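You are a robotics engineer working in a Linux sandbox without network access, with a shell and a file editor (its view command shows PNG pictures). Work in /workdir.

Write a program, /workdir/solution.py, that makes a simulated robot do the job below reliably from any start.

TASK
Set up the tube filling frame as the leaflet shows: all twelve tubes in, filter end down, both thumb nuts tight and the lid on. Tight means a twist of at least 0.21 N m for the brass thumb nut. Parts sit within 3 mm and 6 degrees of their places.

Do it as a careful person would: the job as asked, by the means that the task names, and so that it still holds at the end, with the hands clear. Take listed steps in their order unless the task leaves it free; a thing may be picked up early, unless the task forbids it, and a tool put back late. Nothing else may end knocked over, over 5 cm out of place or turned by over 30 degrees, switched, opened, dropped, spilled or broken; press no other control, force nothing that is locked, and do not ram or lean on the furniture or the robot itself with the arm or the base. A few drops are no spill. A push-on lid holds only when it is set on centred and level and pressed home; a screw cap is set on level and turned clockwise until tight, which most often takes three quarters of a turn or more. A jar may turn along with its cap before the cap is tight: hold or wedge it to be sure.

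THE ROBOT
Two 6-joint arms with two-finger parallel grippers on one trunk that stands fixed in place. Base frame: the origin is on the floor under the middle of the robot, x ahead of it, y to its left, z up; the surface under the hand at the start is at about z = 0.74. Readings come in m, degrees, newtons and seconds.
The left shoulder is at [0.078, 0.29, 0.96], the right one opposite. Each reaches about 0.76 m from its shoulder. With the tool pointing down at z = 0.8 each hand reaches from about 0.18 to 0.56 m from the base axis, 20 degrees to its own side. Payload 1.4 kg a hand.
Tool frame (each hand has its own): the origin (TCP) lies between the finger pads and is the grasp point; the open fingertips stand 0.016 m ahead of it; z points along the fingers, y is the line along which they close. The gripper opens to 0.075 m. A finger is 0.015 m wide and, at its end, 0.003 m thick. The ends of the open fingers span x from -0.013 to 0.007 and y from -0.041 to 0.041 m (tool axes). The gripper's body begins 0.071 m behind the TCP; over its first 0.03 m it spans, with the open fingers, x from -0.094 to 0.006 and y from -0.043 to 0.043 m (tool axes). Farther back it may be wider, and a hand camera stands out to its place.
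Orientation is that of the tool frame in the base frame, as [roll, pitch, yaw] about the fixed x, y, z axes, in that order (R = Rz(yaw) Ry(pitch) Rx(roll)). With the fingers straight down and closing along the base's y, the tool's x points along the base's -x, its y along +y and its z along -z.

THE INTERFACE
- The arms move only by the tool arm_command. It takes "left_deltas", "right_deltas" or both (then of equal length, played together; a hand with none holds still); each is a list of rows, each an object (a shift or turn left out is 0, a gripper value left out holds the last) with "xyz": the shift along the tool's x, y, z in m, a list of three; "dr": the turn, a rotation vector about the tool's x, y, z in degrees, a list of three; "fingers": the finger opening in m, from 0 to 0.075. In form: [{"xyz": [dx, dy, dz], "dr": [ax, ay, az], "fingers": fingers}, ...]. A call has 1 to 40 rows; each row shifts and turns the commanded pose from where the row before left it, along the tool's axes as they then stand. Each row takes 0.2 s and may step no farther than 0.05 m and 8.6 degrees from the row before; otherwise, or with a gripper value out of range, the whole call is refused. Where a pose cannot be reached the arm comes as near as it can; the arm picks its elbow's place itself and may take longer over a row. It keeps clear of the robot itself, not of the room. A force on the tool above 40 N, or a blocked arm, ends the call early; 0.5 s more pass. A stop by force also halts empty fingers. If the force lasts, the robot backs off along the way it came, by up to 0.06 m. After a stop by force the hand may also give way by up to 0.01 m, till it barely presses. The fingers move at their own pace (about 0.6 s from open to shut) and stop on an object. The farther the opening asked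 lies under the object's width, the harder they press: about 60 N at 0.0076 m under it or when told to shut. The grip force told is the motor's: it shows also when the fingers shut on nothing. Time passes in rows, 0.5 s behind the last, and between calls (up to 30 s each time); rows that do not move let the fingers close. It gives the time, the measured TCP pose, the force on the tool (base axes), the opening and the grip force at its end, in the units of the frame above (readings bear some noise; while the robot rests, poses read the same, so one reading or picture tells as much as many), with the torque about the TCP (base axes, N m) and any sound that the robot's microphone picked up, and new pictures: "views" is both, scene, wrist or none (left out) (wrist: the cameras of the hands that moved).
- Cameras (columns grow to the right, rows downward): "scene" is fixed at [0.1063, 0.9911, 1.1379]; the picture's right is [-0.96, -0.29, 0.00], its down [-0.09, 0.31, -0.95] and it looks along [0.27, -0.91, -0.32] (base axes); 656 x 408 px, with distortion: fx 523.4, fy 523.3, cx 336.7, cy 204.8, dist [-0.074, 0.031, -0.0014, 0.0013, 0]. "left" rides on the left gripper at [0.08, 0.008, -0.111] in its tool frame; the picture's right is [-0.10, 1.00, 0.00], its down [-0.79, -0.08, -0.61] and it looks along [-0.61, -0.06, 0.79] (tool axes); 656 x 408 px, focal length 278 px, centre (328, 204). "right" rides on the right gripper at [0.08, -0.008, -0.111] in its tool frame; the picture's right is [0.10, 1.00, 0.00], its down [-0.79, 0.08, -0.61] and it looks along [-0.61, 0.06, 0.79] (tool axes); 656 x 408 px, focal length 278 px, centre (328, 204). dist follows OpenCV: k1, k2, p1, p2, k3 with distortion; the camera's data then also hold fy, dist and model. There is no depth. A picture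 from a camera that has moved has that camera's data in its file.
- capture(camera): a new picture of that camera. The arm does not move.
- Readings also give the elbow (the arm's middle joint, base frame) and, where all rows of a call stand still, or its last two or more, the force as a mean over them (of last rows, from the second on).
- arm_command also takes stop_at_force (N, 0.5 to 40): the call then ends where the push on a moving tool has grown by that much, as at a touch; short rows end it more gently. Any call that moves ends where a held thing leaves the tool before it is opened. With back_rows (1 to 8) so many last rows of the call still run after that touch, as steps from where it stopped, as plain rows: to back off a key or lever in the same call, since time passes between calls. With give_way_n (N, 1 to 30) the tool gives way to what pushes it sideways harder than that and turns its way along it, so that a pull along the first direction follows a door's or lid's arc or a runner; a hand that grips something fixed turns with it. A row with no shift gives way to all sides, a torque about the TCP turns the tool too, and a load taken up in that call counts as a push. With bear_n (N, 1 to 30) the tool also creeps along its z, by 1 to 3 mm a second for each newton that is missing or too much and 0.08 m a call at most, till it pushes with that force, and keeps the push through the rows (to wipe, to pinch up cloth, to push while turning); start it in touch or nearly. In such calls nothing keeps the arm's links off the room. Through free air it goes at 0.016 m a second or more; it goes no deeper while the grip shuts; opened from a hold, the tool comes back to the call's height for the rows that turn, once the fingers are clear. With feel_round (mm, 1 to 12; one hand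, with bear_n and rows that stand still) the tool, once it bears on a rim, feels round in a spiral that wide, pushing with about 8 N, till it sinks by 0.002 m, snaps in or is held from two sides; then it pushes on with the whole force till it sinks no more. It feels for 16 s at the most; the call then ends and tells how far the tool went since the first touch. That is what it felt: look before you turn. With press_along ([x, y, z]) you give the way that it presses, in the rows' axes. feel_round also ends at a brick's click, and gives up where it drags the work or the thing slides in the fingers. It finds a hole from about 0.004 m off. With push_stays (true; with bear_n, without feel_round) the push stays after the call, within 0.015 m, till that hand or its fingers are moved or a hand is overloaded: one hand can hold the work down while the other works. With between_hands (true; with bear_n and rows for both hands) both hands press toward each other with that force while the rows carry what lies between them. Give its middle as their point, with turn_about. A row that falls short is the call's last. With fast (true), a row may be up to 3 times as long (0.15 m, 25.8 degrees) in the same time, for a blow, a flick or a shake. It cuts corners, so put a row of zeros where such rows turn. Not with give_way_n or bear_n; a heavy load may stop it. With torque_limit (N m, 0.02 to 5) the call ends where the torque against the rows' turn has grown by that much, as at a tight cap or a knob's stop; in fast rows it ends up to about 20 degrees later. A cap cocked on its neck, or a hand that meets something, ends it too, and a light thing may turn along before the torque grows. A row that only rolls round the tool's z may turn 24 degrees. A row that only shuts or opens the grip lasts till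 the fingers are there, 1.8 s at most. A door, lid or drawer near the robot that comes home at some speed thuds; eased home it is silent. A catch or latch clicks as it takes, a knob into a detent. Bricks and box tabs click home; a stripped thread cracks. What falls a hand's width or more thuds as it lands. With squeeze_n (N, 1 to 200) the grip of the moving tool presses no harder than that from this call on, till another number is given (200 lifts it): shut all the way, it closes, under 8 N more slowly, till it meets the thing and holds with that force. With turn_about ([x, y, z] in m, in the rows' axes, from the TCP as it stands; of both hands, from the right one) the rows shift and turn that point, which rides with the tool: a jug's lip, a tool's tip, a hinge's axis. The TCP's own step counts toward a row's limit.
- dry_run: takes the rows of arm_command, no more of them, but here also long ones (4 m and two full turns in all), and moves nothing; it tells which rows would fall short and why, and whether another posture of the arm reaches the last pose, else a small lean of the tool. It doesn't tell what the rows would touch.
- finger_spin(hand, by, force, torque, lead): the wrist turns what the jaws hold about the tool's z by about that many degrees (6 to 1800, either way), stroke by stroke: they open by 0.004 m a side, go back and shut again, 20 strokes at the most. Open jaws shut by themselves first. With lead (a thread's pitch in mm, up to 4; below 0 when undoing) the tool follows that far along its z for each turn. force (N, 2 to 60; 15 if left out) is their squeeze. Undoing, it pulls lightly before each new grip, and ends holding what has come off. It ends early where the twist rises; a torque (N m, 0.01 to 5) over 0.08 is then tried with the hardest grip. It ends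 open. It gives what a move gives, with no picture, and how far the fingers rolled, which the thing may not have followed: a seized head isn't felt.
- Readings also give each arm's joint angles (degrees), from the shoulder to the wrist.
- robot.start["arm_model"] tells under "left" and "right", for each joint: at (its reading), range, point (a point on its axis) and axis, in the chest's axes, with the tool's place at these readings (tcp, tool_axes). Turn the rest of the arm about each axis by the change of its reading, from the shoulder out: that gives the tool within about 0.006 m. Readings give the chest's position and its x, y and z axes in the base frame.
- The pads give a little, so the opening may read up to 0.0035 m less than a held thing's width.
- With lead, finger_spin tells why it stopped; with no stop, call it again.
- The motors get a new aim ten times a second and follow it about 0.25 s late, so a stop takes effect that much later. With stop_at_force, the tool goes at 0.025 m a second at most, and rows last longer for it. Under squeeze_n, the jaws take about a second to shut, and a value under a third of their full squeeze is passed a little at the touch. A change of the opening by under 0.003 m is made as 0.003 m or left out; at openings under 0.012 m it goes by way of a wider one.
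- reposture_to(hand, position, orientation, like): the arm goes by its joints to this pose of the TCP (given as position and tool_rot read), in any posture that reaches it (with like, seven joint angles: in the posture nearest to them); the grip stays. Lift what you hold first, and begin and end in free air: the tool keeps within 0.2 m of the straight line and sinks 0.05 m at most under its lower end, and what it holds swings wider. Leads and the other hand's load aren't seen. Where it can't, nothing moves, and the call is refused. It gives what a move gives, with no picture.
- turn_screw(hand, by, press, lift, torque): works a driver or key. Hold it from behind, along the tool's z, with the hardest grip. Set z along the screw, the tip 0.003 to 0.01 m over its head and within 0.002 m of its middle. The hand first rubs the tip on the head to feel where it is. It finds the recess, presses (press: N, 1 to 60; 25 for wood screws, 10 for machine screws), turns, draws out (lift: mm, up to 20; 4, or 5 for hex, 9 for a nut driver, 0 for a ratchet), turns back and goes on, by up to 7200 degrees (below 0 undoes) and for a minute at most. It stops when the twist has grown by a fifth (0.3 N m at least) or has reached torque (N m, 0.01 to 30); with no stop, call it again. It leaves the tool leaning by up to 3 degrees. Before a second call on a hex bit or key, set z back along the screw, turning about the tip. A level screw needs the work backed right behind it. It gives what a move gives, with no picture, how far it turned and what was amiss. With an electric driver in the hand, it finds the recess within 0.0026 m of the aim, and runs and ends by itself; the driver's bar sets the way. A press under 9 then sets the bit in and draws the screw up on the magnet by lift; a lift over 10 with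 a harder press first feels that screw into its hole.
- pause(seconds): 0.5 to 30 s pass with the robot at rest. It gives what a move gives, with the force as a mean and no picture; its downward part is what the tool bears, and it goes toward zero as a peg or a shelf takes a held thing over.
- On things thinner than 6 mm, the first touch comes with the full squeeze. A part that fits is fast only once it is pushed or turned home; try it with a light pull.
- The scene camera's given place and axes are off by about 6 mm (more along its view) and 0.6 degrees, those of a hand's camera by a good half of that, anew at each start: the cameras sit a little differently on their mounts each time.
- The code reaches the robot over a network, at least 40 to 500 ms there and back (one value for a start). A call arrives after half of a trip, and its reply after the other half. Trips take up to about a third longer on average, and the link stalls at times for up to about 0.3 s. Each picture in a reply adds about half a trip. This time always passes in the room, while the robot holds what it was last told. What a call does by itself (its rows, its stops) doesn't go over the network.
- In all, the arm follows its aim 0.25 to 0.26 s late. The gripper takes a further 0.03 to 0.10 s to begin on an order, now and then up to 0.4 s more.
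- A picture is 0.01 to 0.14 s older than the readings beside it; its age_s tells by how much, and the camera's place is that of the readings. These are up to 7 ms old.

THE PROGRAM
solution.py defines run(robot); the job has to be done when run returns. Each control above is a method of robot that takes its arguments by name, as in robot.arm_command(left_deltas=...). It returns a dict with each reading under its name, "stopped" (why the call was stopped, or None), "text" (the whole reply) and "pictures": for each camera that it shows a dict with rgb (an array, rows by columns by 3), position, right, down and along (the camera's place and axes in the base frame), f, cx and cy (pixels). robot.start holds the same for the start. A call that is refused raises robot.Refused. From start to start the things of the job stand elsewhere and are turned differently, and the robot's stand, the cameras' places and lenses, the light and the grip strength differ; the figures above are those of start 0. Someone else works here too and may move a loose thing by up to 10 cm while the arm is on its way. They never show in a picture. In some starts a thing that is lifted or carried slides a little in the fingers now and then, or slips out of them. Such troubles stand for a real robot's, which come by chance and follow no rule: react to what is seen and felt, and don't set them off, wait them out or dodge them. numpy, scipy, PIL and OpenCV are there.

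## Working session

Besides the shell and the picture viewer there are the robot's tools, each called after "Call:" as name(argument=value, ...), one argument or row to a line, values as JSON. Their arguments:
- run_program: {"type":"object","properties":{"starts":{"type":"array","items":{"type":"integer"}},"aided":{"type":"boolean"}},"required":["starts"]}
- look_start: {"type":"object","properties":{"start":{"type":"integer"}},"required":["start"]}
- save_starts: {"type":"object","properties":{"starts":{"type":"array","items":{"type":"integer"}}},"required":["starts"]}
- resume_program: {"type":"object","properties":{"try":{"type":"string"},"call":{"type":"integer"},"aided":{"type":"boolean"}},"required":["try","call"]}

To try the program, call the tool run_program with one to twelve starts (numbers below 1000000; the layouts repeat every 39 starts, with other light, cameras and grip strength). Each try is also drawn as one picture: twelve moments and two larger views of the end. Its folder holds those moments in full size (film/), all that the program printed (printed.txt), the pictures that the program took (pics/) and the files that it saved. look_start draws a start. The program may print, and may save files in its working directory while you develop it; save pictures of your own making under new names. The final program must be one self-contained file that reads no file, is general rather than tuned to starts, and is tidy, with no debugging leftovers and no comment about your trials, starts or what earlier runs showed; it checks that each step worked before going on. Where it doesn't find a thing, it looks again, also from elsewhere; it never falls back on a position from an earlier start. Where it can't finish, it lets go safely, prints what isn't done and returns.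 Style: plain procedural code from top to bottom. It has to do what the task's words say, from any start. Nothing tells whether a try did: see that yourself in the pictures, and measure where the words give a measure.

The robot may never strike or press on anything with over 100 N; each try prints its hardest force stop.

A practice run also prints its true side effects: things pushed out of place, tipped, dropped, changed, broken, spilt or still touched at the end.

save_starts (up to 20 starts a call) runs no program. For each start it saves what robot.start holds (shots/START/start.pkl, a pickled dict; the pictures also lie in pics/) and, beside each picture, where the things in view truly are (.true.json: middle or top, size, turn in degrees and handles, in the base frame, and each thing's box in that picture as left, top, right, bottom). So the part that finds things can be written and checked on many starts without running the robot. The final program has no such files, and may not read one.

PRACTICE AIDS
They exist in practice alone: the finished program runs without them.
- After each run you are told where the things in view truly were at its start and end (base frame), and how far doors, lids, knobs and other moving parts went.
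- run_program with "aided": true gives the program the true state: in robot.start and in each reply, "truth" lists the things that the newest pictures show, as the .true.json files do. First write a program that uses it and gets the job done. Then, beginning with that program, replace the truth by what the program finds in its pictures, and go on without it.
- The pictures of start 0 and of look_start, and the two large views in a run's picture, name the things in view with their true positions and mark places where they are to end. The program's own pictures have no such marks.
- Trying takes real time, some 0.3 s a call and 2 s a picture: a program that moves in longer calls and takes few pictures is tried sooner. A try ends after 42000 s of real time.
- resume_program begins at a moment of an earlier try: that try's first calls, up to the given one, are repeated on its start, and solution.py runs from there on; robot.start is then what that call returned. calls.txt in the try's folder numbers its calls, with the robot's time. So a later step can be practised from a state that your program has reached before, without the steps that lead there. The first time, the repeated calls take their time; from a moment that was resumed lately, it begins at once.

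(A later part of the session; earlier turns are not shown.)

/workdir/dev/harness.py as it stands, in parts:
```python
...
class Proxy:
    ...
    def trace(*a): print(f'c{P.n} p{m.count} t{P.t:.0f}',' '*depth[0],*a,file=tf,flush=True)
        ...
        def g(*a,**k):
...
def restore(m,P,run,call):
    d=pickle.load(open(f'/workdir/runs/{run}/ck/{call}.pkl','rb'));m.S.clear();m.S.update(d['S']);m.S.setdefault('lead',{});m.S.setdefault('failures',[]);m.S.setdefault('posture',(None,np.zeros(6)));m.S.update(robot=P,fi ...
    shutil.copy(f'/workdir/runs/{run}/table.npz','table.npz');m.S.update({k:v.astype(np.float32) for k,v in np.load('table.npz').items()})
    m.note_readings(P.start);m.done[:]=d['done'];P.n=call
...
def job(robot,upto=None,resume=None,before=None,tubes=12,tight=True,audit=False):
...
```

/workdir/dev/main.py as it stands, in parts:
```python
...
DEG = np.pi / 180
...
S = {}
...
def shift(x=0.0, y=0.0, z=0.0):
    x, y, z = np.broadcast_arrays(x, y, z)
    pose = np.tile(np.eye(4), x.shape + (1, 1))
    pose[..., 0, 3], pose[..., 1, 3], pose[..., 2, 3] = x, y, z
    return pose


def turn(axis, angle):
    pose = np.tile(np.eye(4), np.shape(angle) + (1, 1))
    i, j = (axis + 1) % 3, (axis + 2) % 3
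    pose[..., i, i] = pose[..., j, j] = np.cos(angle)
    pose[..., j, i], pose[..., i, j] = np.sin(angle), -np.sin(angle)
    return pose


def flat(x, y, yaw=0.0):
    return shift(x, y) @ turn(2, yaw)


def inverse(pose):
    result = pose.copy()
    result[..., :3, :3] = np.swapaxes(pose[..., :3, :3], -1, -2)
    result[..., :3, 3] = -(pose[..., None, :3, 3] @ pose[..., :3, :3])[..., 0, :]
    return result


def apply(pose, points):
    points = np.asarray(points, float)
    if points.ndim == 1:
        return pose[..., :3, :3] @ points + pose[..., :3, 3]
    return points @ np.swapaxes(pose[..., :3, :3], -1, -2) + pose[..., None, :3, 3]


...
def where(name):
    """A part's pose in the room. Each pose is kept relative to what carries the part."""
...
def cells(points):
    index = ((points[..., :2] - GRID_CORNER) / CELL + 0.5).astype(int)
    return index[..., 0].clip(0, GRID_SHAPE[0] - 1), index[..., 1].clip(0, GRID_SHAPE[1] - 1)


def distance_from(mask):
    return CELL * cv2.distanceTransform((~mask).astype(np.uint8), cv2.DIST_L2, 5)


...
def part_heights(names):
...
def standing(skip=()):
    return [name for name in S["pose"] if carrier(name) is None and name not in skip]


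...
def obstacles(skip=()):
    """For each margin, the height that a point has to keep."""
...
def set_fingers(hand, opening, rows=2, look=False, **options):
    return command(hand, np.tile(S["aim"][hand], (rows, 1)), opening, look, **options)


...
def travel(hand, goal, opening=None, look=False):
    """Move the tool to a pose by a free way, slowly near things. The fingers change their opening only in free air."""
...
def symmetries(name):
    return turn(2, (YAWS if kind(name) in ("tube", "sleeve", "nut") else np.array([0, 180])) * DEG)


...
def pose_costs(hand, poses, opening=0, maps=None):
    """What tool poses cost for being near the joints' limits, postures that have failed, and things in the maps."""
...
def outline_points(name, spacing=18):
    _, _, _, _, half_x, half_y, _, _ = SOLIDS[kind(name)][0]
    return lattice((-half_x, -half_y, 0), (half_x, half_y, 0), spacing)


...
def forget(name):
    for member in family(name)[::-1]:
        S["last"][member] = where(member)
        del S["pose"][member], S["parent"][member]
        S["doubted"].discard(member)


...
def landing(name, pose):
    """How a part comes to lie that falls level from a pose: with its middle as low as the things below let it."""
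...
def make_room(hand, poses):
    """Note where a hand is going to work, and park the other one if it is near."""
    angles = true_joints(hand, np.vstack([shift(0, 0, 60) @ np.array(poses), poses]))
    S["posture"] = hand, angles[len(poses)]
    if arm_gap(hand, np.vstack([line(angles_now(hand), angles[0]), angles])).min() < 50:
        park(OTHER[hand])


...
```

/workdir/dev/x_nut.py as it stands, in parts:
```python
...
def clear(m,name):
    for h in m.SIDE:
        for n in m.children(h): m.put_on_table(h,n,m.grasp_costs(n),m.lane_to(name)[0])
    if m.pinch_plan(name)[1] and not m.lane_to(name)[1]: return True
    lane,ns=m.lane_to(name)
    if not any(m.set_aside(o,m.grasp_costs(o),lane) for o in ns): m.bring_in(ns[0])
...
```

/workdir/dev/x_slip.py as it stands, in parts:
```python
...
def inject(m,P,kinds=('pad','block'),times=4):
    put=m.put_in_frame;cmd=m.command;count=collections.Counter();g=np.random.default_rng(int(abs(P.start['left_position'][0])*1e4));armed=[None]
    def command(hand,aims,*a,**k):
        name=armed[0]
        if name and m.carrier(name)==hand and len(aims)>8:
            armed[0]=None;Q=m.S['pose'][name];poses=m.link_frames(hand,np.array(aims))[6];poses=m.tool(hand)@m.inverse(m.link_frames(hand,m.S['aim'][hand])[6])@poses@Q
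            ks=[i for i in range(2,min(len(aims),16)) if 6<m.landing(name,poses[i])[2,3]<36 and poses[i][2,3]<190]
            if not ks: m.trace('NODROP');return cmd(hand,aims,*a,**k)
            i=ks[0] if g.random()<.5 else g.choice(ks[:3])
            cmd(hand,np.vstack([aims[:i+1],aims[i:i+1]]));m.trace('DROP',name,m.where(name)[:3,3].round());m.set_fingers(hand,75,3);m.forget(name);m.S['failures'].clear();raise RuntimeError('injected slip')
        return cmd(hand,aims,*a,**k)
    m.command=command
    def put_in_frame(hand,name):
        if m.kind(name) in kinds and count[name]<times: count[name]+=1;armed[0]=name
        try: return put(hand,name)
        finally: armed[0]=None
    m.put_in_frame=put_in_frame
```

Call:
run_program(
  starts=[1342,1339,1327,1333,1345],
  aided=true,
)

```text
start 1342: the program ran to its end; ended at 347 s after 137 calls; force stops 0; side effects: none; picture: runs/069_start1342/film.png
truly, at the start (base frame, m): filling frame base middle [0.515, 0.161, 0.816], turned -12.0 degrees; red rubber pad middle [0.64, 0.477, 0.744], turned -40.0 degrees; white tube block middle [0.468, 0.404, 0.755], turned -93.0 degrees; cork-tipped tube middle [0.368, 0.462, 0.796], turned -101.0 degrees; cork-tipped tube middle [0.362, 0.43, 0.796], turned -101.0 degrees; cork-tipped tube middle [0.356, 0.399, 0.796], turned -101.0 degrees; cork-tipped tube middle [0.35, 0.367, 0.796], turned -101.0 degrees; cork-tipped tube middle [0.344, 0.336, 0.796], turned -101.0 degrees; cork-tipped tube middle [0.338, 0.304, 0.796], turned -101.0 degrees; cork-tipped tube middle [0.332, 0.468, 0.796], turned -101.0 degrees; cork-tipped tube middle [0.326, 0.437, 0.796], turned -101.0 degrees; cork-tipped tube middle [0.321, 0.405, 0.796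], turned -101.0 degrees; cork-tipped tube middle [0.315, 0.374, 0.796], turned -101.0 degrees; cork-tipped tube middle [0.309, 0.342, 0.796], turned -101.0 degrees; cork-tipped tube middle [0.303, 0.311, 0.796], turned -101.0 degrees; black sleeve middle [0.3, 0.096, 0.775], turned 101.0 degrees
truly, at the end (base frame, m): filling frame base middle [0.43, 0.172, 0.816], turned -6.0 degrees; red rubber pad middle [0.43, 0.172, 0.76], turned -6.0 degrees; white tube block middle [0.429, 0.172, 0.779], turned 174.0 degrees; cork-tipped tube middle [0.368, 0.462, 0.796], turned -101.0 degrees; cork-tipped tube middle [0.362, 0.43, 0.796], turned -101.0 degrees; cork-tipped tube middle [0.356, 0.399, 0.796], turned -101.0 degrees; cork-tipped tube middle [0.35, 0.367, 0.796], turned -101.0 degrees; cork-tipped tube middle [0.344, 0.336, 0.796], turned -101.0 degrees; cork-tipped tube middle [0.338, 0.304, 0.796], turned -101.0 degrees; cork-tipped tube middle [0.332, 0.468, 0.796], turned -101.0 degrees; cork-tipped tube middle [0.326, 0.437, 0.796], turned -101.0 degrees; cork-tipped tube middle [0.321, 0.405, 0.796], turned -101.0 degrees; cork-tipped tube middle [0.315, 0.374, 0.796], turned -101.0 degrees; cork-tipped tube middle [0.309, 0.342, 0.796], turned -101.0 degrees; cork-tipped tube middle [0.303, 0.311, 0.796], turned -101.0 degrees; black sleeve middle [0.3, 0.096, 0.775], turned 101.0 degrees
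done to ['block'] 137 calls 347 s 33 cpu 2 retries 342 MB

start 1339: the program ran to its end; ended at 360 s after 133 calls; force stops 0; side effects: none; picture: runs/069_start1339/film.png
truly, at the start (base frame, m): filling frame base middle [0.471, 0.208, 0.816], turned 11.0 degrees; red rubber pad middle [0.638, 0.475, 0.744], turned -92.0 degrees; white tube block middle [0.496, 0.497, 0.755], turned -98.0 degrees; cork-tipped tube middle [0.369, 0.531, 0.796], turned -75.0 degrees; cork-tipped tube middle [0.377, 0.5, 0.796], turned -75.0 degrees; cork-tipped tube middle [0.385, 0.469, 0.796], turned -75.0 degrees; cork-tipped tube middle [0.393, 0.438, 0.796], turned -75.0 degrees; cork-tipped tube middle [0.401, 0.407, 0.796], turned -75.0 degrees; cork-tipped tube middle [0.41, 0.376, 0.796], turned -75.0 degrees; cork-tipped tube middle [0.334, 0.522, 0.796], turned -75.0 degrees; cork-tipped tube middle [0.342, 0.491, 0.796], turned -75.0 degrees; cork-tipped tube middle [0.35, 0.46, 0.796], turned -75.0 degrees; cork-tipped tube middle [0.358, 0.429, 0.796], turned -75.0 degrees; cork-tipped tube middle [0.367, 0.398, 0.796], turned -75.0 degrees; cork-tipped tube middle [0.375, 0.367, 0.796], turned -75.0 degrees; black sleeve middle [0.674, 0.072, 0.775], turned 93.0 degrees
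truly, at the end (base frame, m): filling frame base middle [0.424, 0.238, 0.816], turned 0.0 degrees; red rubber pad middle [0.424, 0.238, 0.76], turned 180.0 degrees; white tube block middle [0.424, 0.238, 0.779], turned 180.0 degrees; cork-tipped tube middle [0.369, 0.531, 0.796], turned -75.0 degrees; cork-tipped tube middle [0.377, 0.5, 0.796], turned -75.0 degrees; cork-tipped tube middle [0.385, 0.469, 0.796], turned -75.0 degrees; cork-tipped tube middle [0.393, 0.438, 0.796], turned -75.0 degrees; cork-tipped tube middle [0.401, 0.407, 0.796], turned -75.0 degrees; cork-tipped tube middle [0.41, 0.376, 0.796], turned -75.0 degrees; cork-tipped tube middle [0.334, 0.522, 0.796], turned -75.0 degrees; cork-tipped tube middle [0.342, 0.491, 0.796], turned -75.0 degrees; cork-tipped tube middle [0.35, 0.46, 0.796], turned -75.0 degrees; cork-tipped tube middle [0.358, 0.429, 0.796], turned -75.0 degrees; cork-tipped tube middle [0.367, 0.398, 0.796], turned -75.0 degrees; cork-tipped tube middle [0.375, 0.367, 0.796], turned -75.0 degrees; black sleeve middle [0.674, 0.072, 0.775], turned 93.0 degrees
done to ['block'] 133 calls 360 s 33 cpu 2 retries 343 MB

start 1327: the program ran to its end; ended at 362 s after 142 calls; force stops 0; side effects: none; picture: runs/069_start1327/film.png
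truly, at the start (base frame, m): filling frame base middle [0.406, 0.12, 0.816], turned -12.0 degrees; red rubber pad middle [0.622, 0.271, 0.744], turned -90.0 degrees; white tube block middle [0.449, 0.402, 0.755], turned -99.0 degrees; cork-tipped tube middle [0.318, 0.404, 0.796], turned -81.0 degrees; cork-tipped tube middle [0.323, 0.372, 0.796], turned -81.0 degrees; cork-tipped tube middle [0.328, 0.341, 0.796], turned -81.0 degrees; cork-tipped tube middle [0.332, 0.309, 0.796], turned -81.0 degrees; cork-tipped tube middle [0.337, 0.277, 0.796], turned -81.0 degrees; cork-tipped tube middle [0.342, 0.246, 0.796], turned -81.0 degrees; cork-tipped tube middle [0.282, 0.398, 0.796], turned -81.0 degrees; cork-tipped tube middle [0.287, 0.367, 0.796], turned -81.0 degrees; cork-tipped tube middle [0.292, 0.335, 0.796], turned -81.0 degrees; cork-tipped tube middle [0.297, 0.304, 0.796], turned -81.0 degrees; cork-tipped tube middle [0.302, 0.272, 0.796], turned -81.0 degrees; cork-tipped tube middle [0.306, 0.24, 0.796], turned -81.0 degrees; black sleeve middle [0.427, -0.294, 0.775], turned 18.0 degrees
truly, at the end (base frame, m): filling frame base middle [0.385, 0.069, 0.816], turned 9.0 degrees; red rubber pad middle [0.384, 0.069, 0.76], turned -171.0 degrees; white tube block middle [0.385, 0.069, 0.779], turned -171.0 degrees; cork-tipped tube middle [0.318, 0.404, 0.796], turned -81.0 degrees; cork-tipped tube middle [0.323, 0.372, 0.796], turned -81.0 degrees; cork-tipped tube middle [0.328, 0.341, 0.796], turned -81.0 degrees; cork-tipped tube middle [0.332, 0.309, 0.796], turned -81.0 degrees; cork-tipped tube middle [0.337, 0.277, 0.796], turned -81.0 degrees; cork-tipped tube middle [0.342, 0.246, 0.796], turned -81.0 degrees; cork-tipped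 tube middle [0.282, 0.399, 0.796], turned -81.0 degrees; cork-tipped tube middle [0.287, 0.367, 0.796], turned -81.0 degrees; cork-tipped tube middle [0.292, 0.335, 0.796], turned -81.0 degrees; cork-tipped tube middle [0.297, 0.304, 0.796], turned -81.0 degrees; cork-tipped tube middle [0.302, 0.272, 0.796], turned -81.0 degrees; cork-tipped tube middle [0.306, 0.24, 0.796], turned -81.0 degrees; black sleeve middle [0.427, -0.294, 0.775], turned 18.0 degrees
done to ['block'] 142 calls 362 s 33 cpu 2 retries 307 MB

start 1333: the program ran to its end; ended at 642 s after 264 calls; force stops 0; side effects: none; picture: runs/069_start1333/film.png
truly, at the start (base frame, m): filling frame base middle [0.555, -0.039, 0.816], turned -2.0 degrees; red rubber pad middle [0.698, 0.208, 0.744], turned 84.0 degrees; white tube block middle [0.546, 0.282, 0.755], turned -89.0 degrees; cork-tipped tube middle [0.418, 0.297, 0.796], turned -96.0 degrees; cork-tipped tube middle [0.415, 0.265, 0.796], turned -96.0 degrees; cork-tipped tube middle [0.411, 0.233, 0.796], turned -96.0 degrees; cork-tipped tube middle [0.408, 0.202, 0.796], turned -96.0 degrees; cork-tipped tube middle [0.405, 0.17, 0.796], turned -96.0 degrees; cork-tipped tube middle [0.401, 0.138, 0.796], turned -96.0 degrees; cork-tipped tube middle [0.382, 0.301, 0.796], turned -96.0 degrees; cork-tipped tube middle [0.379, 0.269, 0.796], turned -96.0 degrees; cork-tipped tube middle [0.376, 0.237, 0.796], turned -96.0 degrees; cork-tipped tube middle [0.372, 0.205, 0.796], turned -96.0 degrees; cork-tipped tube middle [0.369, 0.174, 0.796], turned -96.0 degrees; cork-tipped tube middle [0.365, 0.142, 0.796], turned -96.0 degrees; black sleeve middle [0.414, 0.065, 0.775], turned 148.0 degrees
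truly, at the end (base frame, m): filling frame base middle [0.458, -0.052, 0.816], turned -41.0 degrees; red rubber pad middle [0.458, -0.052, 0.76], turned 139.0 degrees; white tube block middle [0.458, -0.052, 0.779], turned -41.0 degrees; cork-tipped tube middle [0.418, 0.296, 0.796], turned -96.0 degrees; cork-tipped tube middle [0.415, 0.264, 0.796], turned -96.0 degrees; cork-tipped tube middle [0.411, 0.232, 0.796], turned -96.0 degrees; cork-tipped tube middle [0.408, 0.2, 0.796], turned -96.0 degrees; cork-tipped tube middle [0.405, 0.169, 0.796], turned -96.0 degrees; cork-tipped tube middle [0.401, 0.137, 0.796], turned -96.0 degrees; cork-tipped tube middle [0.382, 0.3, 0.796], turned -96.0 degrees; cork-tipped tube middle [0.379, 0.268, 0.796], turned -96.0 degrees; cork-tipped tube middle [0.375, 0.236, 0.796], turned -96.0 degrees; cork-tipped tube middle [0.372, 0.204, 0.796], turned -96.0 degrees; cork-tipped tube middle [0.369, 0.172, 0.796], turned -96.0 degrees; cork-tipped tube middle [0.365, 0.141, 0.796], turned -96.0 degrees; black sleeve middle [0.413, 0.608, 0.751], turned 173.0 degrees
done to ['block'] 264 calls 642 s 71 cpu 5 retries 367 MB

start 1345: the program ran to its end; ended at 261 s after 101 calls; force stops 0; side effects: none; picture: runs/069_start1345/film.png
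truly, at the start (base frame, m): filling frame base middle [0.495, 0.028, 0.816], turned 47.0 degrees; red rubber pad middle [0.634, 0.331, 0.744], turned -104.0 degrees; white tube block middle [0.503, 0.334, 0.755], turned -98.0 degrees; cork-tipped tube middle [0.417, 0.357, 0.796], turned -91.0 degrees; cork-tipped tube middle [0.416, 0.325, 0.796], turned -91.0 degrees; cork-tipped tube middle [0.416, 0.293, 0.796], turned -91.0 degrees; cork-tipped tube middle [0.415, 0.261, 0.796], turned -91.0 degrees; cork-tipped tube middle [0.415, 0.229, 0.796], turned -91.0 degrees; cork-tipped tube middle [0.415, 0.197, 0.796], turned -91.0 degrees; cork-tipped tube middle [0.381, 0.358, 0.796], turned -91.0 degrees; cork-tipped tube middle [0.38, 0.326, 0.796], turned -91.0 degrees; cork-tipped tube middle [0.38, 0.294, 0.796], turned -91.0 degrees; cork-tipped tube middle [0.379, 0.262, 0.796], turned -91.0 degrees; cork-tipped tube middle [0.379, 0.23, 0.796], turned -91.0 degrees; cork-tipped tube middle [0.379, 0.198, 0.796], turned -91.0 degrees; black sleeve middle [0.614, -0.172, 0.775], turned 111.0 degrees
truly, at the end (base frame, m): filling frame base middle [0.419, 0.012, 0.816], turned 35.0 degrees; red rubber pad middle [0.419, 0.012, 0.76], turned -145.0 degrees; white tube block middle [0.419, 0.012, 0.779], turned 35.0 degrees; cork-tipped tube middle [0.417, 0.357, 0.796], turned -91.0 degrees; cork-tipped tube middle [0.416, 0.325, 0.796], turned -91.0 degrees; cork-tipped tube middle [0.416, 0.293, 0.796], turned -91.0 degrees; cork-tipped tube middle [0.415, 0.261, 0.796], turned -91.0 degrees; cork-tipped tube middle [0.415, 0.229, 0.796], turned -91.0 degrees; cork-tipped tube middle [0.415, 0.197, 0.796], turned -91.0 degrees; cork-tipped tube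 middle [0.381, 0.358, 0.796], turned -91.0 degrees; cork-tipped tube middle [0.38, 0.326, 0.796], turned -91.0 degrees; cork-tipped tube middle [0.38, 0.294, 0.796], turned -91.0 degrees; cork-tipped tube middle [0.379, 0.262, 0.796], turned -91.0 degrees; cork-tipped tube middle [0.379, 0.23, 0.796], turned -91.0 degrees; cork-tipped tube middle [0.379, 0.198, 0.796], turned -91.0 degrees; black sleeve middle [0.614, -0.172, 0.775], turned 111.0 degrees
done to ['block'] 101 calls 261 s 27 cpu 0 retries 323 MB
```

```bash
cd /workdir/runs; for r in 069_start*; do echo $r; grep -n "DROP\|pick \|PRINT\|put_on_table\|let_go\|  = 0\|  = 1\| tow \|confirm" $r/trace.txt | grep -v "= [01]\.[0-9] \|None open" | cut -d' ' -f1,2,4- | sed 's/  */ /g' | cut -c1-70 | head -44 | tr '\n' '|'; echo; done
```

```text
069_start1327
3:c17 p16 tow base -112 [-0.3 -1. ] #9|12:c33 p18 tow pad -112 [-0.7 0.7] #9|17:c49 p20 pick left pad (<-2,0,18>,<-2,0,18>)|23:c63 p22 DROP pad [476. 186. 190.]|27:c64 p22 PRINT Trying again: injected slip|30:c66 p22 confirm pad|32:c68 p23 pick left pad (<-2,0,18>,<-2,0,18>)|38:c76 p25 DROP pad [469. 218. 135.]|42:c77 p25 PRINT Trying again: injected slip|45:c79 p25 confirm pad|47:c80 p26 = 0.92|49:c80 p26 pick left block (<-2,0,22>,<-2,0,22>)|54:c88 p28 = 0|56:c88 p28 put_on_table left block {} #550|58:c89 p29 = 1.0|60:c93 p29 let_go left block None <469,504,0> #6|62:c95 p30 pick left pad (<-2,0,18>,<-2,0,18>)|83:c115 p40 let_go left pad base <384,71,17> #6|86:c117 p41 pick left block (<-2,0,22>,<-2,0,22>)|92:c125 p43 NODROP|106:c136 p49 let_go left block base <384,71,25> #6|
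069_start1333
3:c17 p16 pick right nut 2 (<3,-3,32>,<3,-3,32>)|8:c24 p18 put_on_table right nut 2 {} #550|10:c27 p19 let_go right nut 2 None <559,-336,0> #6|13:c29 p20 pick left sleeve 1 (<-1,-5,55>,<-1,-5,55>)|18:c37 p22 put_on_table left sleeve 1 {} #550|20:c40 p23 let_go left sleeve 1 None <433,383,0> #6|23:c42 p24 tow base 112 [-0.7 0.7] #9|31:c60 p26 tow base -112 [-0.5 -0.9] #11|40:c76 p28 pick left block (<2,0,22>,<2,0,22>)|45:c83 p30 put_on_table left block {} #550|47:c87 p31 let_go left block None <451,504,0> #6|50:c89 p32 tow pad 112 [-1. 0.] #7|55:c109 p35 = 0.97|58:c109 p35 tow pad -112 [-1. 0.3] #11|60:c110 p36 = 0|65:c124 p37 pick left pad (<-60,0,19>,<-60,0,19>)|71:c137 p39 DROP pad [585. 150. 112.]|74:c138 p39 PRINT Trying again: injected slip|77:c140 p39 confirm pad|79:c141 p40 pick left pad (<-60,0,19>,<-60,0,19>)|85:c148 p42 DROP pad [519. -23. 206.]|89:c149 p42 PRINT Trying again: injected slip|92:c151 p42 confirm pad|94:c153 p43 pick left pad (<-60,0,19>,<-60,0,19>)|113:c175 p52 let_go left pad base <453,-56,17> #6|116:c177 p53 pick left block (<-1,0,23>,<-1,0,23>)|122:c184 p55 DROP block [516. 337. 168.]|125:c185 p55 PRINT Trying again: injected slip|128:c187 p55 confirm block|130:c188 p56 = 0|132:c188 p56 = 1.0|135:c188 p56 confirm sleeve 1|137:c189 p57 = 0|140:c190 p58 = 0|147:c192 p60 = 0|150:c193 p61 = 0|153:c194 p62 = 0|156:c195 p63 = 0|159:c196 p64 = 0|162:c197 p65 = 0|165:c198 p66 = 0|168:c199 p67 = 0|171:c200 p68 = 0|174:c201 p69 = 0|
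069_start1339
3:c17 p16 tow base 112 [-0.7 0.7] #7|12:c31 p18 tow pad 112 [-1. -0.3] #7|17:c45 p20 pick left pad (<60,-0,19>,<60,-0,19>)|23:c53 p22 DROP pad [564. 361. 151.]|27:c54 p22 PRINT Trying again: injected slip|30:c56 p22 confirm pad|32:c58 p23 pick left pad (<31,-0,18>,<31,-0,18>)|34:c60 p24 = 0|40:c71 p25 DROP pad [516. 366. 160.]|43:c72 p25 PRINT Trying again: injected slip|46:c74 p25 confirm pad|49:c75 p26 pick left block (<2,0,22>,<2,0,22>)|54:c81 p28 = 0|56:c81 p28 put_on_table left block {} #550|58:c82 p29 = 0.9|60:c85 p29 let_go left block None <415,624,0> #6|62:c87 p30 pick left pad (<-2,0,18>,<-2,0,18>)|82:c105 p39 let_go left pad base <414,237,17> #6|85:c107 p40 pick left block (<2,0,22>,<2,0,22>)|91:c113 p42 NODROP|107:c127 p50 let_go left block base <414,237,25> #6|
069_start1342
3:c17 p16 tow base -112 [-1. 0.] #9|11:c35 p18 pick left pad (<-34,0,18>,<-34,0,18>)|17:c43 p20 DROP pad [584. 430. 189.]|21:c44 p20 PRINT Trying again: injected slip|24:c46 p20 confirm pad|31:c50 p24 = 0.99|32:c50 p24 confirm pad|35:c51 p25 pick left block (<2,0,22>,<2,0,22>)|40:c58 p27 put_on_table left block {} #550|42:c63 p28 let_go left block None <344,647,0> #6|45:c65 p29 tow pad 112 [-1. -0.3] #7|50:c84 p31 pick left pad (<2,0,18>,<2,0,18>)|56:c91 p33 NODROP|72:c105 p41 let_go left pad base <422,171,17> #6|75:c107 p42 pick left block (<2,0,22>,<2,0,22>)|78:c111 p43 PRINT Trying again: the left hand has met something|80:c113 p43 pick left block (<2,0,22>,<2,0,22>)|82:c114 p44 = 1.0|84:c114 p44 pick left block (<-2,0,22>,<-2,0,22>)|90:c120 p46 NODROP|105:c131 p53 let_go left block base <422,171,25> #6|
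069_start1345
3:c17 p16 tow base 112 [-1. 0.] #9|12:c32 p18 tow pad -112 [-0.7 -0.7] #9|17:c46 p20 pick left pad (<-2,0,18>,<-2,0,18>)|23:c54 p22 NODROP|38:c71 p29 let_go left pad base <420,15,16> #6|41:c73 p30 pick left block (<-2,0,22>,<-2,0,22>)|47:c79 p32 NODROP|62:c95 p39 let_go left block base <420,16,24> #6|
```

```bash
cd /workdir/dev; cat > x_roll.py <<'E'
import numpy as np,collections
def inject(m,P,times=3):
    put=m.put_in_frame;count=collections.Counter();g=np.random.default_rng(int(abs(P.start['left_position'][0])*1e4));DEG=m.DEG
    def put_in_frame(hand,name):
        if name=='pad' and count[name]<times:
            count[name]+=1;Q=m.inverse(m.S['pose'][name]);maps=m.obstacles();room=m.distance_from((m.part_heights(m.standing(['block']))>0)|(m.S['ground']>0))
            for _ in range(4000):
                side=g.choice([-1,1])
                if g.random()<.5: off=m.flat(g.uniform(-60,60),side*g.uniform(36,46),g.normal(0,4)*DEG)
                else: off=m.shift(g.choice([-1,1])*128,side*28)@m.turn(2,g.uniform(-3.2,3.2))@m.shift(g.uniform(-90,90),g.uniform(10,18))
                pose=m.shift(0,0,60)@m.where('block')@off@m.symmetries(name);ix=m.cells(m.apply(pose[0],m.outline_points(name)))
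                if room[ix].min()<25 or m.S['inland'][ix].min()<5: continue
                c=m.pose_costs(hand,pose@Q,75,maps)
                if c.min()>3: continue
                l=m.landing(name,pose[0])
                if abs(l[2,1])<.35: continue
                goal=pose[c.argmin()]@Q;m.make_room(hand,[goal]);m.travel(hand,goal);m.trace('DROP',name,m.where(name)[:3,3].round(),l[2,:3]);m.set_fingers(hand,75,3);m.forget(name);m.S['failures'].clear();raise RuntimeError('injected slip')
            m.trace('NODROP')
        return put(hand,name)
    m.put_in_frame=put_in_frame
E
cat > ../solution.py <<'E'
import sys;sys.path.insert(0,'/workdir/dev')
import harness,x_roll
def run(robot): harness.job(robot,before=x_roll.inject,upto='pad')
E
```

```text
(no output)
```

Call:
run_program(
  starts=[1342,1339,1327,1355],
  aided=true,
)

```text
start 1342: the program ran to its end; ended at 444 s after 177 calls; force stops 0; side effects: none; picture: runs/070_start1342/film.png
truly, at the start (base frame, m): filling frame base middle [0.515, 0.161, 0.816], turned -12.0 degrees; red rubber pad middle [0.64, 0.477, 0.744], turned -40.0 degrees; white tube block middle [0.468, 0.404, 0.755], turned -93.0 degrees; cork-tipped tube middle [0.368, 0.462, 0.796], turned -101.0 degrees; cork-tipped tube middle [0.362, 0.43, 0.796], turned -101.0 degrees; cork-tipped tube middle [0.356, 0.399, 0.796], turned -101.0 degrees; cork-tipped tube middle [0.35, 0.367, 0.796], turned -101.0 degrees; cork-tipped tube middle [0.344, 0.336, 0.796], turned -101.0 degrees; cork-tipped tube middle [0.338, 0.304, 0.796], turned -101.0 degrees; cork-tipped tube middle [0.332, 0.468, 0.796], turned -101.0 degrees; cork-tipped tube middle [0.326, 0.437, 0.796], turned -101.0 degrees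; cork-tipped tube middle [0.321, 0.405, 0.796], turned -101.0 degrees; cork-tipped tube middle [0.315, 0.374, 0.796], turned -101.0 degrees; cork-tipped tube middle [0.309, 0.342, 0.796], turned -101.0 degrees; cork-tipped tube middle [0.303, 0.311, 0.796], turned -101.0 degrees; black sleeve middle [0.3, 0.096, 0.775], turned 101.0 degrees
truly, at the end (base frame, m): filling frame base middle [0.379, 0.124, 0.816], turned 3.0 degrees; red rubber pad middle [0.379, 0.124, 0.76], turned 3.0 degrees; white tube block middle [0.439, 0.405, 0.755], turned -70.0 degrees; cork-tipped tube middle [0.361, 0.461, 0.796], turned -99.0 degrees; cork-tipped tube middle [0.356, 0.43, 0.796], turned -99.0 degrees; cork-tipped tube middle [0.351, 0.398, 0.796], turned -98.0 degrees; cork-tipped tube middle [0.346, 0.366, 0.796], turned -98.0 degrees; cork-tipped tube middle [0.342, 0.335, 0.796], turned -98.0 degrees; cork-tipped tube middle [0.337, 0.303, 0.796], turned -98.0 degrees; cork-tipped tube middle [0.325, 0.466, 0.796], turned -99.0 degrees; cork-tipped tube middle [0.32, 0.435, 0.796], turned -99.0 degrees; cork-tipped tube middle [0.315, 0.403, 0.796], turned -98.0 degrees; cork-tipped tube middle [0.311, 0.371, 0.796], turned -98.0 degrees; cork-tipped tube middle [0.306, 0.34, 0.796], turned -98.0 degrees; cork-tipped tube middle [0.301, 0.308, 0.796], turned -98.0 degrees; black sleeve middle [0.479, -0.046, 0.775], turned 62.0 degrees
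done to ['pad'] 177 calls 444 s 60 cpu 3 retries 335 MB

start 1339: the program ran to its end; ended at 526 s after 185 calls; force stops 0; side effects: none; picture: runs/070_start1339/film.png
truly, at the start (base frame, m): filling frame base middle [0.471, 0.208, 0.816], turned 11.0 degrees; red rubber pad middle [0.638, 0.475, 0.744], turned -92.0 degrees; white tube block middle [0.496, 0.497, 0.755], turned -98.0 degrees; cork-tipped tube middle [0.369, 0.531, 0.796], turned -75.0 degrees; cork-tipped tube middle [0.377, 0.5, 0.796], turned -75.0 degrees; cork-tipped tube middle [0.385, 0.469, 0.796], turned -75.0 degrees; cork-tipped tube middle [0.393, 0.438, 0.796], turned -75.0 degrees; cork-tipped tube middle [0.401, 0.407, 0.796], turned -75.0 degrees; cork-tipped tube middle [0.41, 0.376, 0.796], turned -75.0 degrees; cork-tipped tube middle [0.334, 0.522, 0.796], turned -75.0 degrees; cork-tipped tube middle [0.342, 0.491, 0.796], turned -75.0 degrees; cork-tipped tube middle [0.35, 0.46, 0.796], turned -75.0 degrees; cork-tipped tube middle [0.358, 0.429, 0.796], turned -75.0 degrees; cork-tipped tube middle [0.367, 0.398, 0.796], turned -75.0 degrees; cork-tipped tube middle [0.375, 0.367, 0.796], turned -75.0 degrees; black sleeve middle [0.674, 0.072, 0.775], turned 93.0 degrees
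truly, at the end (base frame, m): filling frame base middle [0.424, 0.238, 0.816], turned 0.0 degrees; red rubber pad middle [0.423, 0.238, 0.76], turned 0.0 degrees; white tube block middle [0.53, 0.387, 0.755], turned 130.0 degrees; cork-tipped tube middle [0.369, 0.527, 0.796], turned -75.0 degrees; cork-tipped tube middle [0.378, 0.497, 0.796], turned -75.0 degrees; cork-tipped tube middle [0.386, 0.466, 0.796], turned -75.0 degrees; cork-tipped tube middle [0.394, 0.435, 0.796], turned -75.0 degrees; cork-tipped tube middle [0.402, 0.404, 0.796], turned -75.0 degrees; cork-tipped tube middle [0.411, 0.373, 0.796], turned -75.0 degrees; cork-tipped tube middle [0.335, 0.518, 0.796], turned -75.0 degrees; cork-tipped tube middle [0.343, 0.487, 0.796], turned -75.0 degrees; cork-tipped tube middle [0.351, 0.456, 0.796], turned -75.0 degrees; cork-tipped tube middle [0.359, 0.425, 0.796], turned -75.0 degrees; cork-tipped tube middle [0.368, 0.394, 0.796], turned -75.0 degrees; cork-tipped tube middle [0.376, 0.364, 0.796], turned -75.0 degrees; black sleeve middle [0.674, 0.072, 0.775], turned 93.0 degrees
done to ['pad'] 185 calls 526 s 73 cpu 4 retries 336 MB

start 1327: the program ran to its end; ended at 628 s after 185 calls; force stops 0; side effects: hw pad is still touched; hw block is still touched; picture: runs/070_start1327/film.png
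truly, at the start (base frame, m): filling frame base middle [0.406, 0.12, 0.816], turned -12.0 degrees; red rubber pad middle [0.622, 0.271, 0.744], turned -90.0 degrees; white tube block middle [0.449, 0.402, 0.755], turned -99.0 degrees; cork-tipped tube middle [0.318, 0.404, 0.796], turned -81.0 degrees; cork-tipped tube middle [0.323, 0.372, 0.796], turned -81.0 degrees; cork-tipped tube middle [0.328, 0.341, 0.796], turned -81.0 degrees; cork-tipped tube middle [0.332, 0.309, 0.796], turned -81.0 degrees; cork-tipped tube middle [0.337, 0.277, 0.796], turned -81.0 degrees; cork-tipped tube middle [0.342, 0.246, 0.796], turned -81.0 degrees; cork-tipped tube middle [0.282, 0.398, 0.796], turned -81.0 degrees; cork-tipped tube middle [0.287, 0.367, 0.796], turned -81.0 degrees; cork-tipped tube middle [0.292, 0.335, 0.796], turned -81.0 degrees; cork-tipped tube middle [0.297, 0.304, 0.796], turned -81.0 degrees; cork-tipped tube middle [0.302, 0.272, 0.796], turned -81.0 degrees; cork-tipped tube middle [0.306, 0.24, 0.796], turned -81.0 degrees; black sleeve middle [0.427, -0.294, 0.775], turned 18.0 degrees
truly, at the end (base frame, m): filling frame base middle [0.383, 0.067, 0.816], turned 10.0 degrees; red rubber pad middle [0.488, 0.39, 0.765], turned 81.0 degrees; white tube block middle [0.441, 0.408, 0.755], turned -100.0 degrees; cork-tipped tube middle [0.318, 0.404, 0.796], turned -81.0 degrees; cork-tipped tube middle [0.323, 0.372, 0.796], turned -81.0 degrees; cork-tipped tube middle [0.328, 0.341, 0.796], turned -81.0 degrees; cork-tipped tube middle [0.332, 0.309, 0.796], turned -81.0 degrees; cork-tipped tube middle [0.337, 0.277, 0.796], turned -81.0 degrees; cork-tipped tube middle [0.342, 0.246, 0.796], turned -81.0 degrees; cork-tipped tube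 middle [0.282, 0.398, 0.796], turned -81.0 degrees; cork-tipped tube middle [0.287, 0.367, 0.796], turned -81.0 degrees; cork-tipped tube middle [0.292, 0.335, 0.796], turned -81.0 degrees; cork-tipped tube middle [0.297, 0.304, 0.796], turned -81.0 degrees; cork-tipped tube middle [0.302, 0.272, 0.796], turned -81.0 degrees; cork-tipped tube middle [0.306, 0.24, 0.796], turned -81.0 degrees; black sleeve middle [0.427, -0.294, 0.775], turned 18.0 degrees
FAILED the left hand has met something
done to ['base'] 185 calls 628 s 172 cpu 9 retries 337 MB

start 1355: the program ran to its end; ended at 287 s after 115 calls; force stops 0; side effects: none; picture: runs/070_start1355/film.png
truly, at the start (base frame, m): filling frame base middle [0.407, -0.212, 0.816], turned 87.0 degrees; red rubber pad middle [0.632, 0.096, 0.744], turned 90.0 degrees; white tube block middle [0.481, 0.572, 0.755], turned 25.0 degrees; cork-tipped tube middle [0.399, 0.354, 0.796], turned -87.0 degrees; cork-tipped tube middle [0.401, 0.322, 0.796], turned -87.0 degrees; cork-tipped tube middle [0.403, 0.29, 0.796], turned -87.0 degrees; cork-tipped tube middle [0.405, 0.258, 0.796], turned -87.0 degrees; cork-tipped tube middle [0.406, 0.227, 0.796], turned -87.0 degrees; cork-tipped tube middle [0.408, 0.195, 0.796], turned -87.0 degrees; cork-tipped tube middle [0.363, 0.352, 0.796], turned -87.0 degrees; cork-tipped tube middle [0.365, 0.32, 0.796], turned -87.0 degrees; cork-tipped tube middle [0.367, 0.288, 0.796], turned -87.0 degrees; cork-tipped tube middle [0.369, 0.256, 0.796], turned -87.0 degrees; cork-tipped tube middle [0.371, 0.224, 0.796], turned -87.0 degrees; cork-tipped tube middle [0.372, 0.193, 0.796], turned -87.0 degrees; black sleeve middle [0.538, 0.164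, 0.775], turned 177.0 degrees
truly, at the end (base frame, m): filling frame base middle [0.371, -0.061, 0.816], turned 91.0 degrees; red rubber pad middle [0.371, -0.061, 0.76], turned 91.0 degrees; white tube block middle [0.481, 0.572, 0.755], turned 25.0 degrees; cork-tipped tube middle [0.399, 0.354, 0.796], turned -87.0 degrees; cork-tipped tube middle [0.401, 0.322, 0.796], turned -87.0 degrees; cork-tipped tube middle [0.403, 0.29, 0.796], turned -87.0 degrees; cork-tipped tube middle [0.405, 0.258, 0.796], turned -87.0 degrees; cork-tipped tube middle [0.406, 0.227, 0.796], turned -87.0 degrees; cork-tipped tube middle [0.408, 0.195, 0.796], turned -87.0 degrees; cork-tipped tube middle [0.363, 0.352, 0.796], turned -87.0 degrees; cork-tipped tube middle [0.365, 0.32, 0.796], turned -87.0 degrees; cork-tipped tube middle [0.367, 0.288, 0.796], turned -87.0 degrees; cork-tipped tube middle [0.369, 0.256, 0.796], turned -87.0 degrees; cork-tipped tube middle [0.371, 0.224, 0.796], turned -87.0 degrees; cork-tipped tube middle [0.372, 0.193, 0.796], turned -87.0 degrees; black sleeve middle [0.538, 0.164, 0.775], turned 177.0 degrees
done to ['pad'] 115 calls 287 s 31 cpu 0 retries 340 MB
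```

```bash
cd /workdir/runs; for r in 070_start13{42,39,27}; do echo $r; grep -n "DROP\|pick \|PRINT\|put_on_table\|let_go\|  = 0\.\|  = 1\| tow \|search" $r/trace.txt | grep -v "= [01]\.[0-9] \|None open" | cut -d' ' -f1,2,4- | sed 's/  */ /g;s/^[0-9]*://' | cut -c1-70 | head -64 | tr '\n' '|'; echo; done
```

```text
070_start1342
c17 p16 pick right sleeve 2 (<-3,4,55>,<-3,4,55>)|c31 p18 put_on_table right sleeve 2 {} #550|c34 p19 let_go right sleeve 2 None <469,-47,0> #6|c36 p20 tow base -112 [-1. -0.3] #7|c56 p22 tow base -112 [-0.9 -0.5] #9|c70 p24 pick left pad (<62,-0,18>,<62,-0,18>)|c78 p26 DROP pad [499. 407. 62.] [ 0. -0.5 0.9]|c79 p26 PRINT Trying again: injected slip|c81 p26 search pad|c83 p27 tow pad -112 [-0.7 0.7] #15|c103 p29 = 0.92|c103 p29 pick left pad (<-59,0,18>,<-59,0,18>)|c111 p31 DROP pad [536. 249. 64.] [-0.1 -0.4 0.9]|c112 p31 PRINT Trying again: injected slip|c114 p31 search pad|c117 p33 pick left pad (<2,0,18>,<2,0,18>)|c119 p34 = 0.97|c119 p34 pick left pad (<-2,0,18>,<-2,0,18>)|c131 p36 DROP pad [453. 472. 62.] [-0. -0.5 0.9]|c132 p36 PRINT Trying again: injected slip|c134 p36 search pad|c136 p37 tow pad 112 [-0.7 0.7] #11|c137 p38 tow pad 112 [-0.5 0.9] #9|c154 p40 pick left pad (<2,0,18>,<2,0,18>)|c171 p49 let_go left pad base <370,123,17> #6|
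070_start1339
c17 p16 tow base 112 [-0.7 0.7] #7|c32 p18 tow pad -112 [-1. 0.] #7|c46 p20 pick left pad (<-60,0,19>,<-60,0,19>)|c55 p22 DROP pad [539. 513. 63.] [-0.1 -0.5 0.9]|c56 p22 PRINT Trying again: injected slip|c58 p22 search pad|c59 p23 tow pad -112 [ 0.3 -1. ] #11|c75 p25 pick left pad (<-2,0,18>,<-2,0,18>)|c84 p27 DROP pad [521. 436. 64.] [-0. -0.4 0.9]|c85 p27 PRINT Trying again: injected slip|c87 p27 search pad|c89 p28 tow pad 112 [-0.7 -0.7] #5|c106 p32 = 0.98|c106 p32 pick left block (<-1,-1,26>,<-1,-1,26>)|c112 p34 put_on_table left block {} #550|c117 p35 let_go left block None <398,648,0> #6|c119 p36 pick left pad (<-30,0,18>,<-30,0,18>)|c129 p38 DROP pad [448. 628. 65.] [ 0.1 -0.4 0.9]|c130 p38 PRINT Trying again: injected slip|c132 p38 search pad|c134 p39 pick left pad (<-30,0,18>,<-30,0,18>)|c141 p41 PRINT Trying again: the fingers met 0 mm instead of the |c145 p42 = 0.97|c145 p42 pick left block (<-1,-1,26>,<-1,-1,26>)|c154 p44 put_on_table left block {} #550|c158 p45 let_go left block None <522,383,0> #6|c160 p46 pick left pad (<-1,0,18>,<-1,0,18>)|c179 p55 let_go left pad base <415,235,17> #6|
070_start1327
c17 p16 tow base 112 [-0.3 -1. ] #9|c32 p18 tow pad 112 [-0.7 0.7] #9|c47 p20 pick left pad (<2,0,18>,<2,0,18>)|c58 p22 DROP pad [490. 422. 61.] [-0. 0.5 0.9]|c59 p22 PRINT Trying again: injected slip|c61 p22 search pad|c63 p23 tow pad -112 [ 0.7 -0.7] #9|c80 p25 pick left pad (<-2,0,18>,<-2,0,18>)|c88 p27 DROP pad [481. 397. 62.] [0. 0.5 0.9]|c89 p27 PRINT Trying again: injected slip|c91 p27 search pad|c93 p28 = 0.91|c93 p28 pick left block (<2,1,25>,<2,1,25>)|c101 p29 PRINT Trying again: the fingers met 65 mm instead of the|c105 p30 pick left block (<0,1,26>,<0,1,26>)|c111 p31 PRINT Trying again: the left hand has met something|c113 p31 pick left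 block (<-1,1,25>,<-1,1,25>)|c118 p32 PRINT Trying again: the fingers met 66 mm instead of the|c121 p33 pick left block (<-3,1,26>,<-3,1,26>)|c126 p34 PRINT Trying again: the left hand has met something|c131 p36 search pad|c133 p38 = 0.86|c144 p48 = 0.6|c148 p52 PRINT Trying again: the pad is nowhere to be seen|c150 p52 search pad|c162 p64 = 0.56|c165 p67 = 0.68|c168 p70 PRINT Trying again: the pad is nowhere to be seen|c170 p70 search pad|c172 p72 = 0.92|c175 p75 = 0.63|c179 p79 = 0.56|c180 p80 pick left block (<2,1,25>,<2,1,25>)|c185 p81 PRINT Trying again: the left hand has met something|
```

View /workdir/runs/070_start1327/film.png

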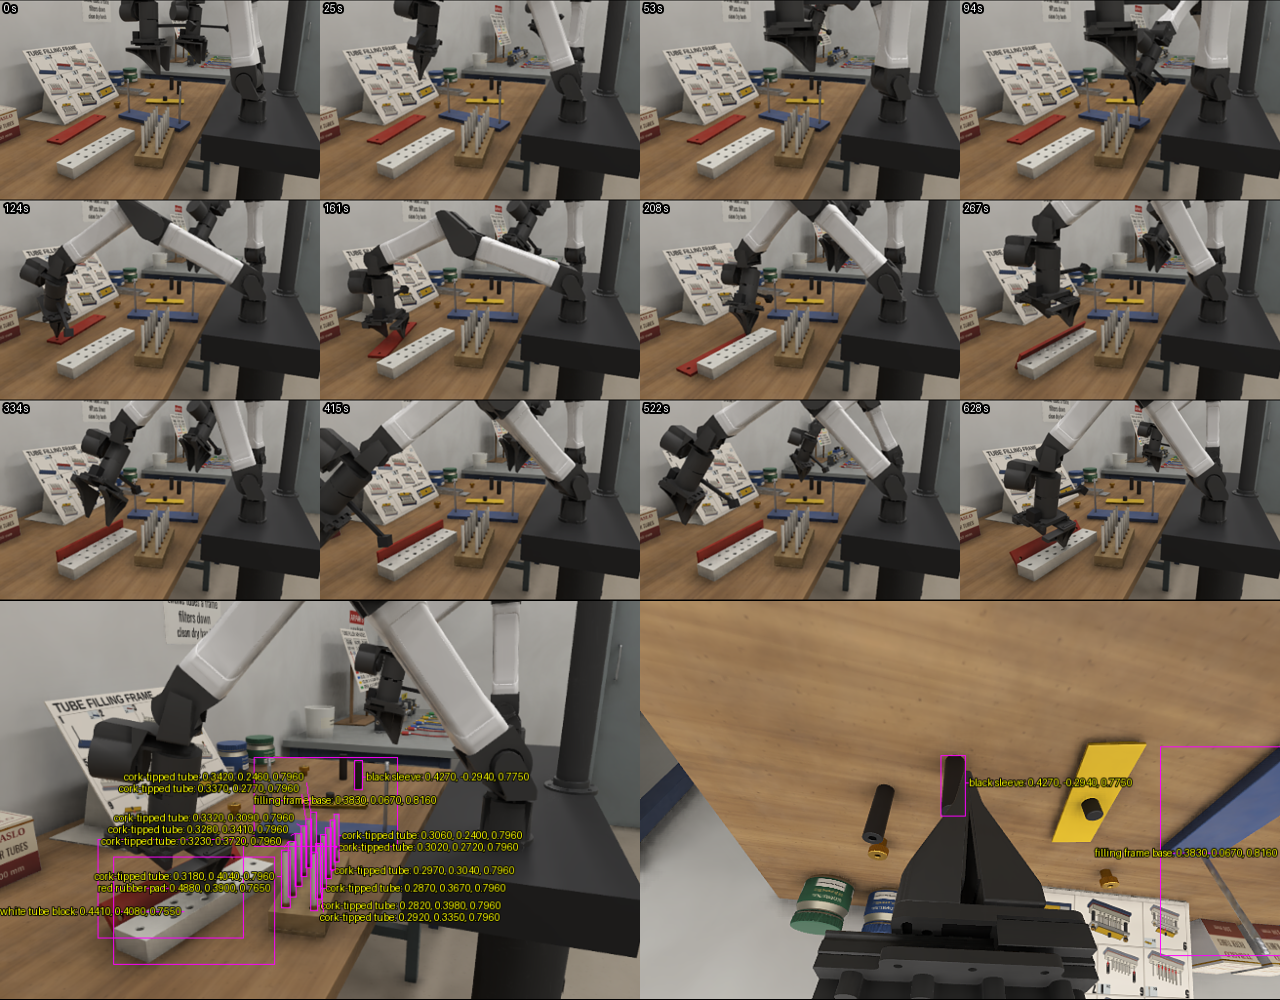

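```bash
cd /workdir; ls; wc -l solution.py dev/main.py dev/final_068.py; diff dev/final_068.py dev/main.py
```

```text
chk.py
dev
pics
runs
shots
solution.py
src
start0
tab.py
truth.py
v
     3 solution.py
  2587 dev/main.py
  2575 dev/final_068.py
  5165 total
826a827,834
> LEANING_PLAY = spread((10, 4, 10), (14, 14, 3))
> 
> 
> def leaning(name, pose):
>     """Whether a part at this pose rests on other parts, and so may be tilted any way."""
>     return pose[2, 3] > 4 and name not in TUBES + SLEEVES and not (name in NUTS and toppled(pose))
> 
> 
831c839
<     Of a sleeve, the end toward the robot then counts as the top.
---
>     Of a sleeve, the end toward the robot then counts as the top. A flat part may lean on another.
843a852,854
>     if fallen and name != "base":
>         landings = [landing(name, shift(*S["random"].normal(0, 12, 2)) @ pose) for pose in poses for _ in range(6)]
>         return poses + [pose for pose in landings if leaning(name, pose)]
880c891
<         lying = toppled(pose)
---
>         lying = toppled(pose) or leaning(name, pose)
883c894,895
<         set_pose(name, None, pose, on_table(12 if lying else 3, 6 if len(views) == 1 else 4))
---
>         play = on_table(12 if lying else 3, 6 if len(views) == 1 else 4)
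>         set_pose(name, None, pose, LEANING_PLAY if leaning(name, pose) else play)
1525c1537
<     """For each hand, the cost of taking a part, by grasp and turn. The lid's grasps clear it however it leans."""
---
>     """For each hand, the cost of taking a part, by grasp and turn. One that leans isn't in its own way."""
1527c1539
<     maps = obstacles([name] if name == "lid" else [])
---
>     maps = obstacles([name] if leaning(name, where(name)) else [])
2007,2008c2019,2020
<     if 4 < pose[2, 3] < last[2, 3] + 10 and not toppled(pose) and name not in TUBES + SLEEVES:
<         yield None, pose, spread((4, 4, 10), (15, 15, 3))
---
>     if leaning(name, pose) and pose[2, 3] < last[2, 3] + 10:
>         yield None, pose, LEANING_PLAY
```

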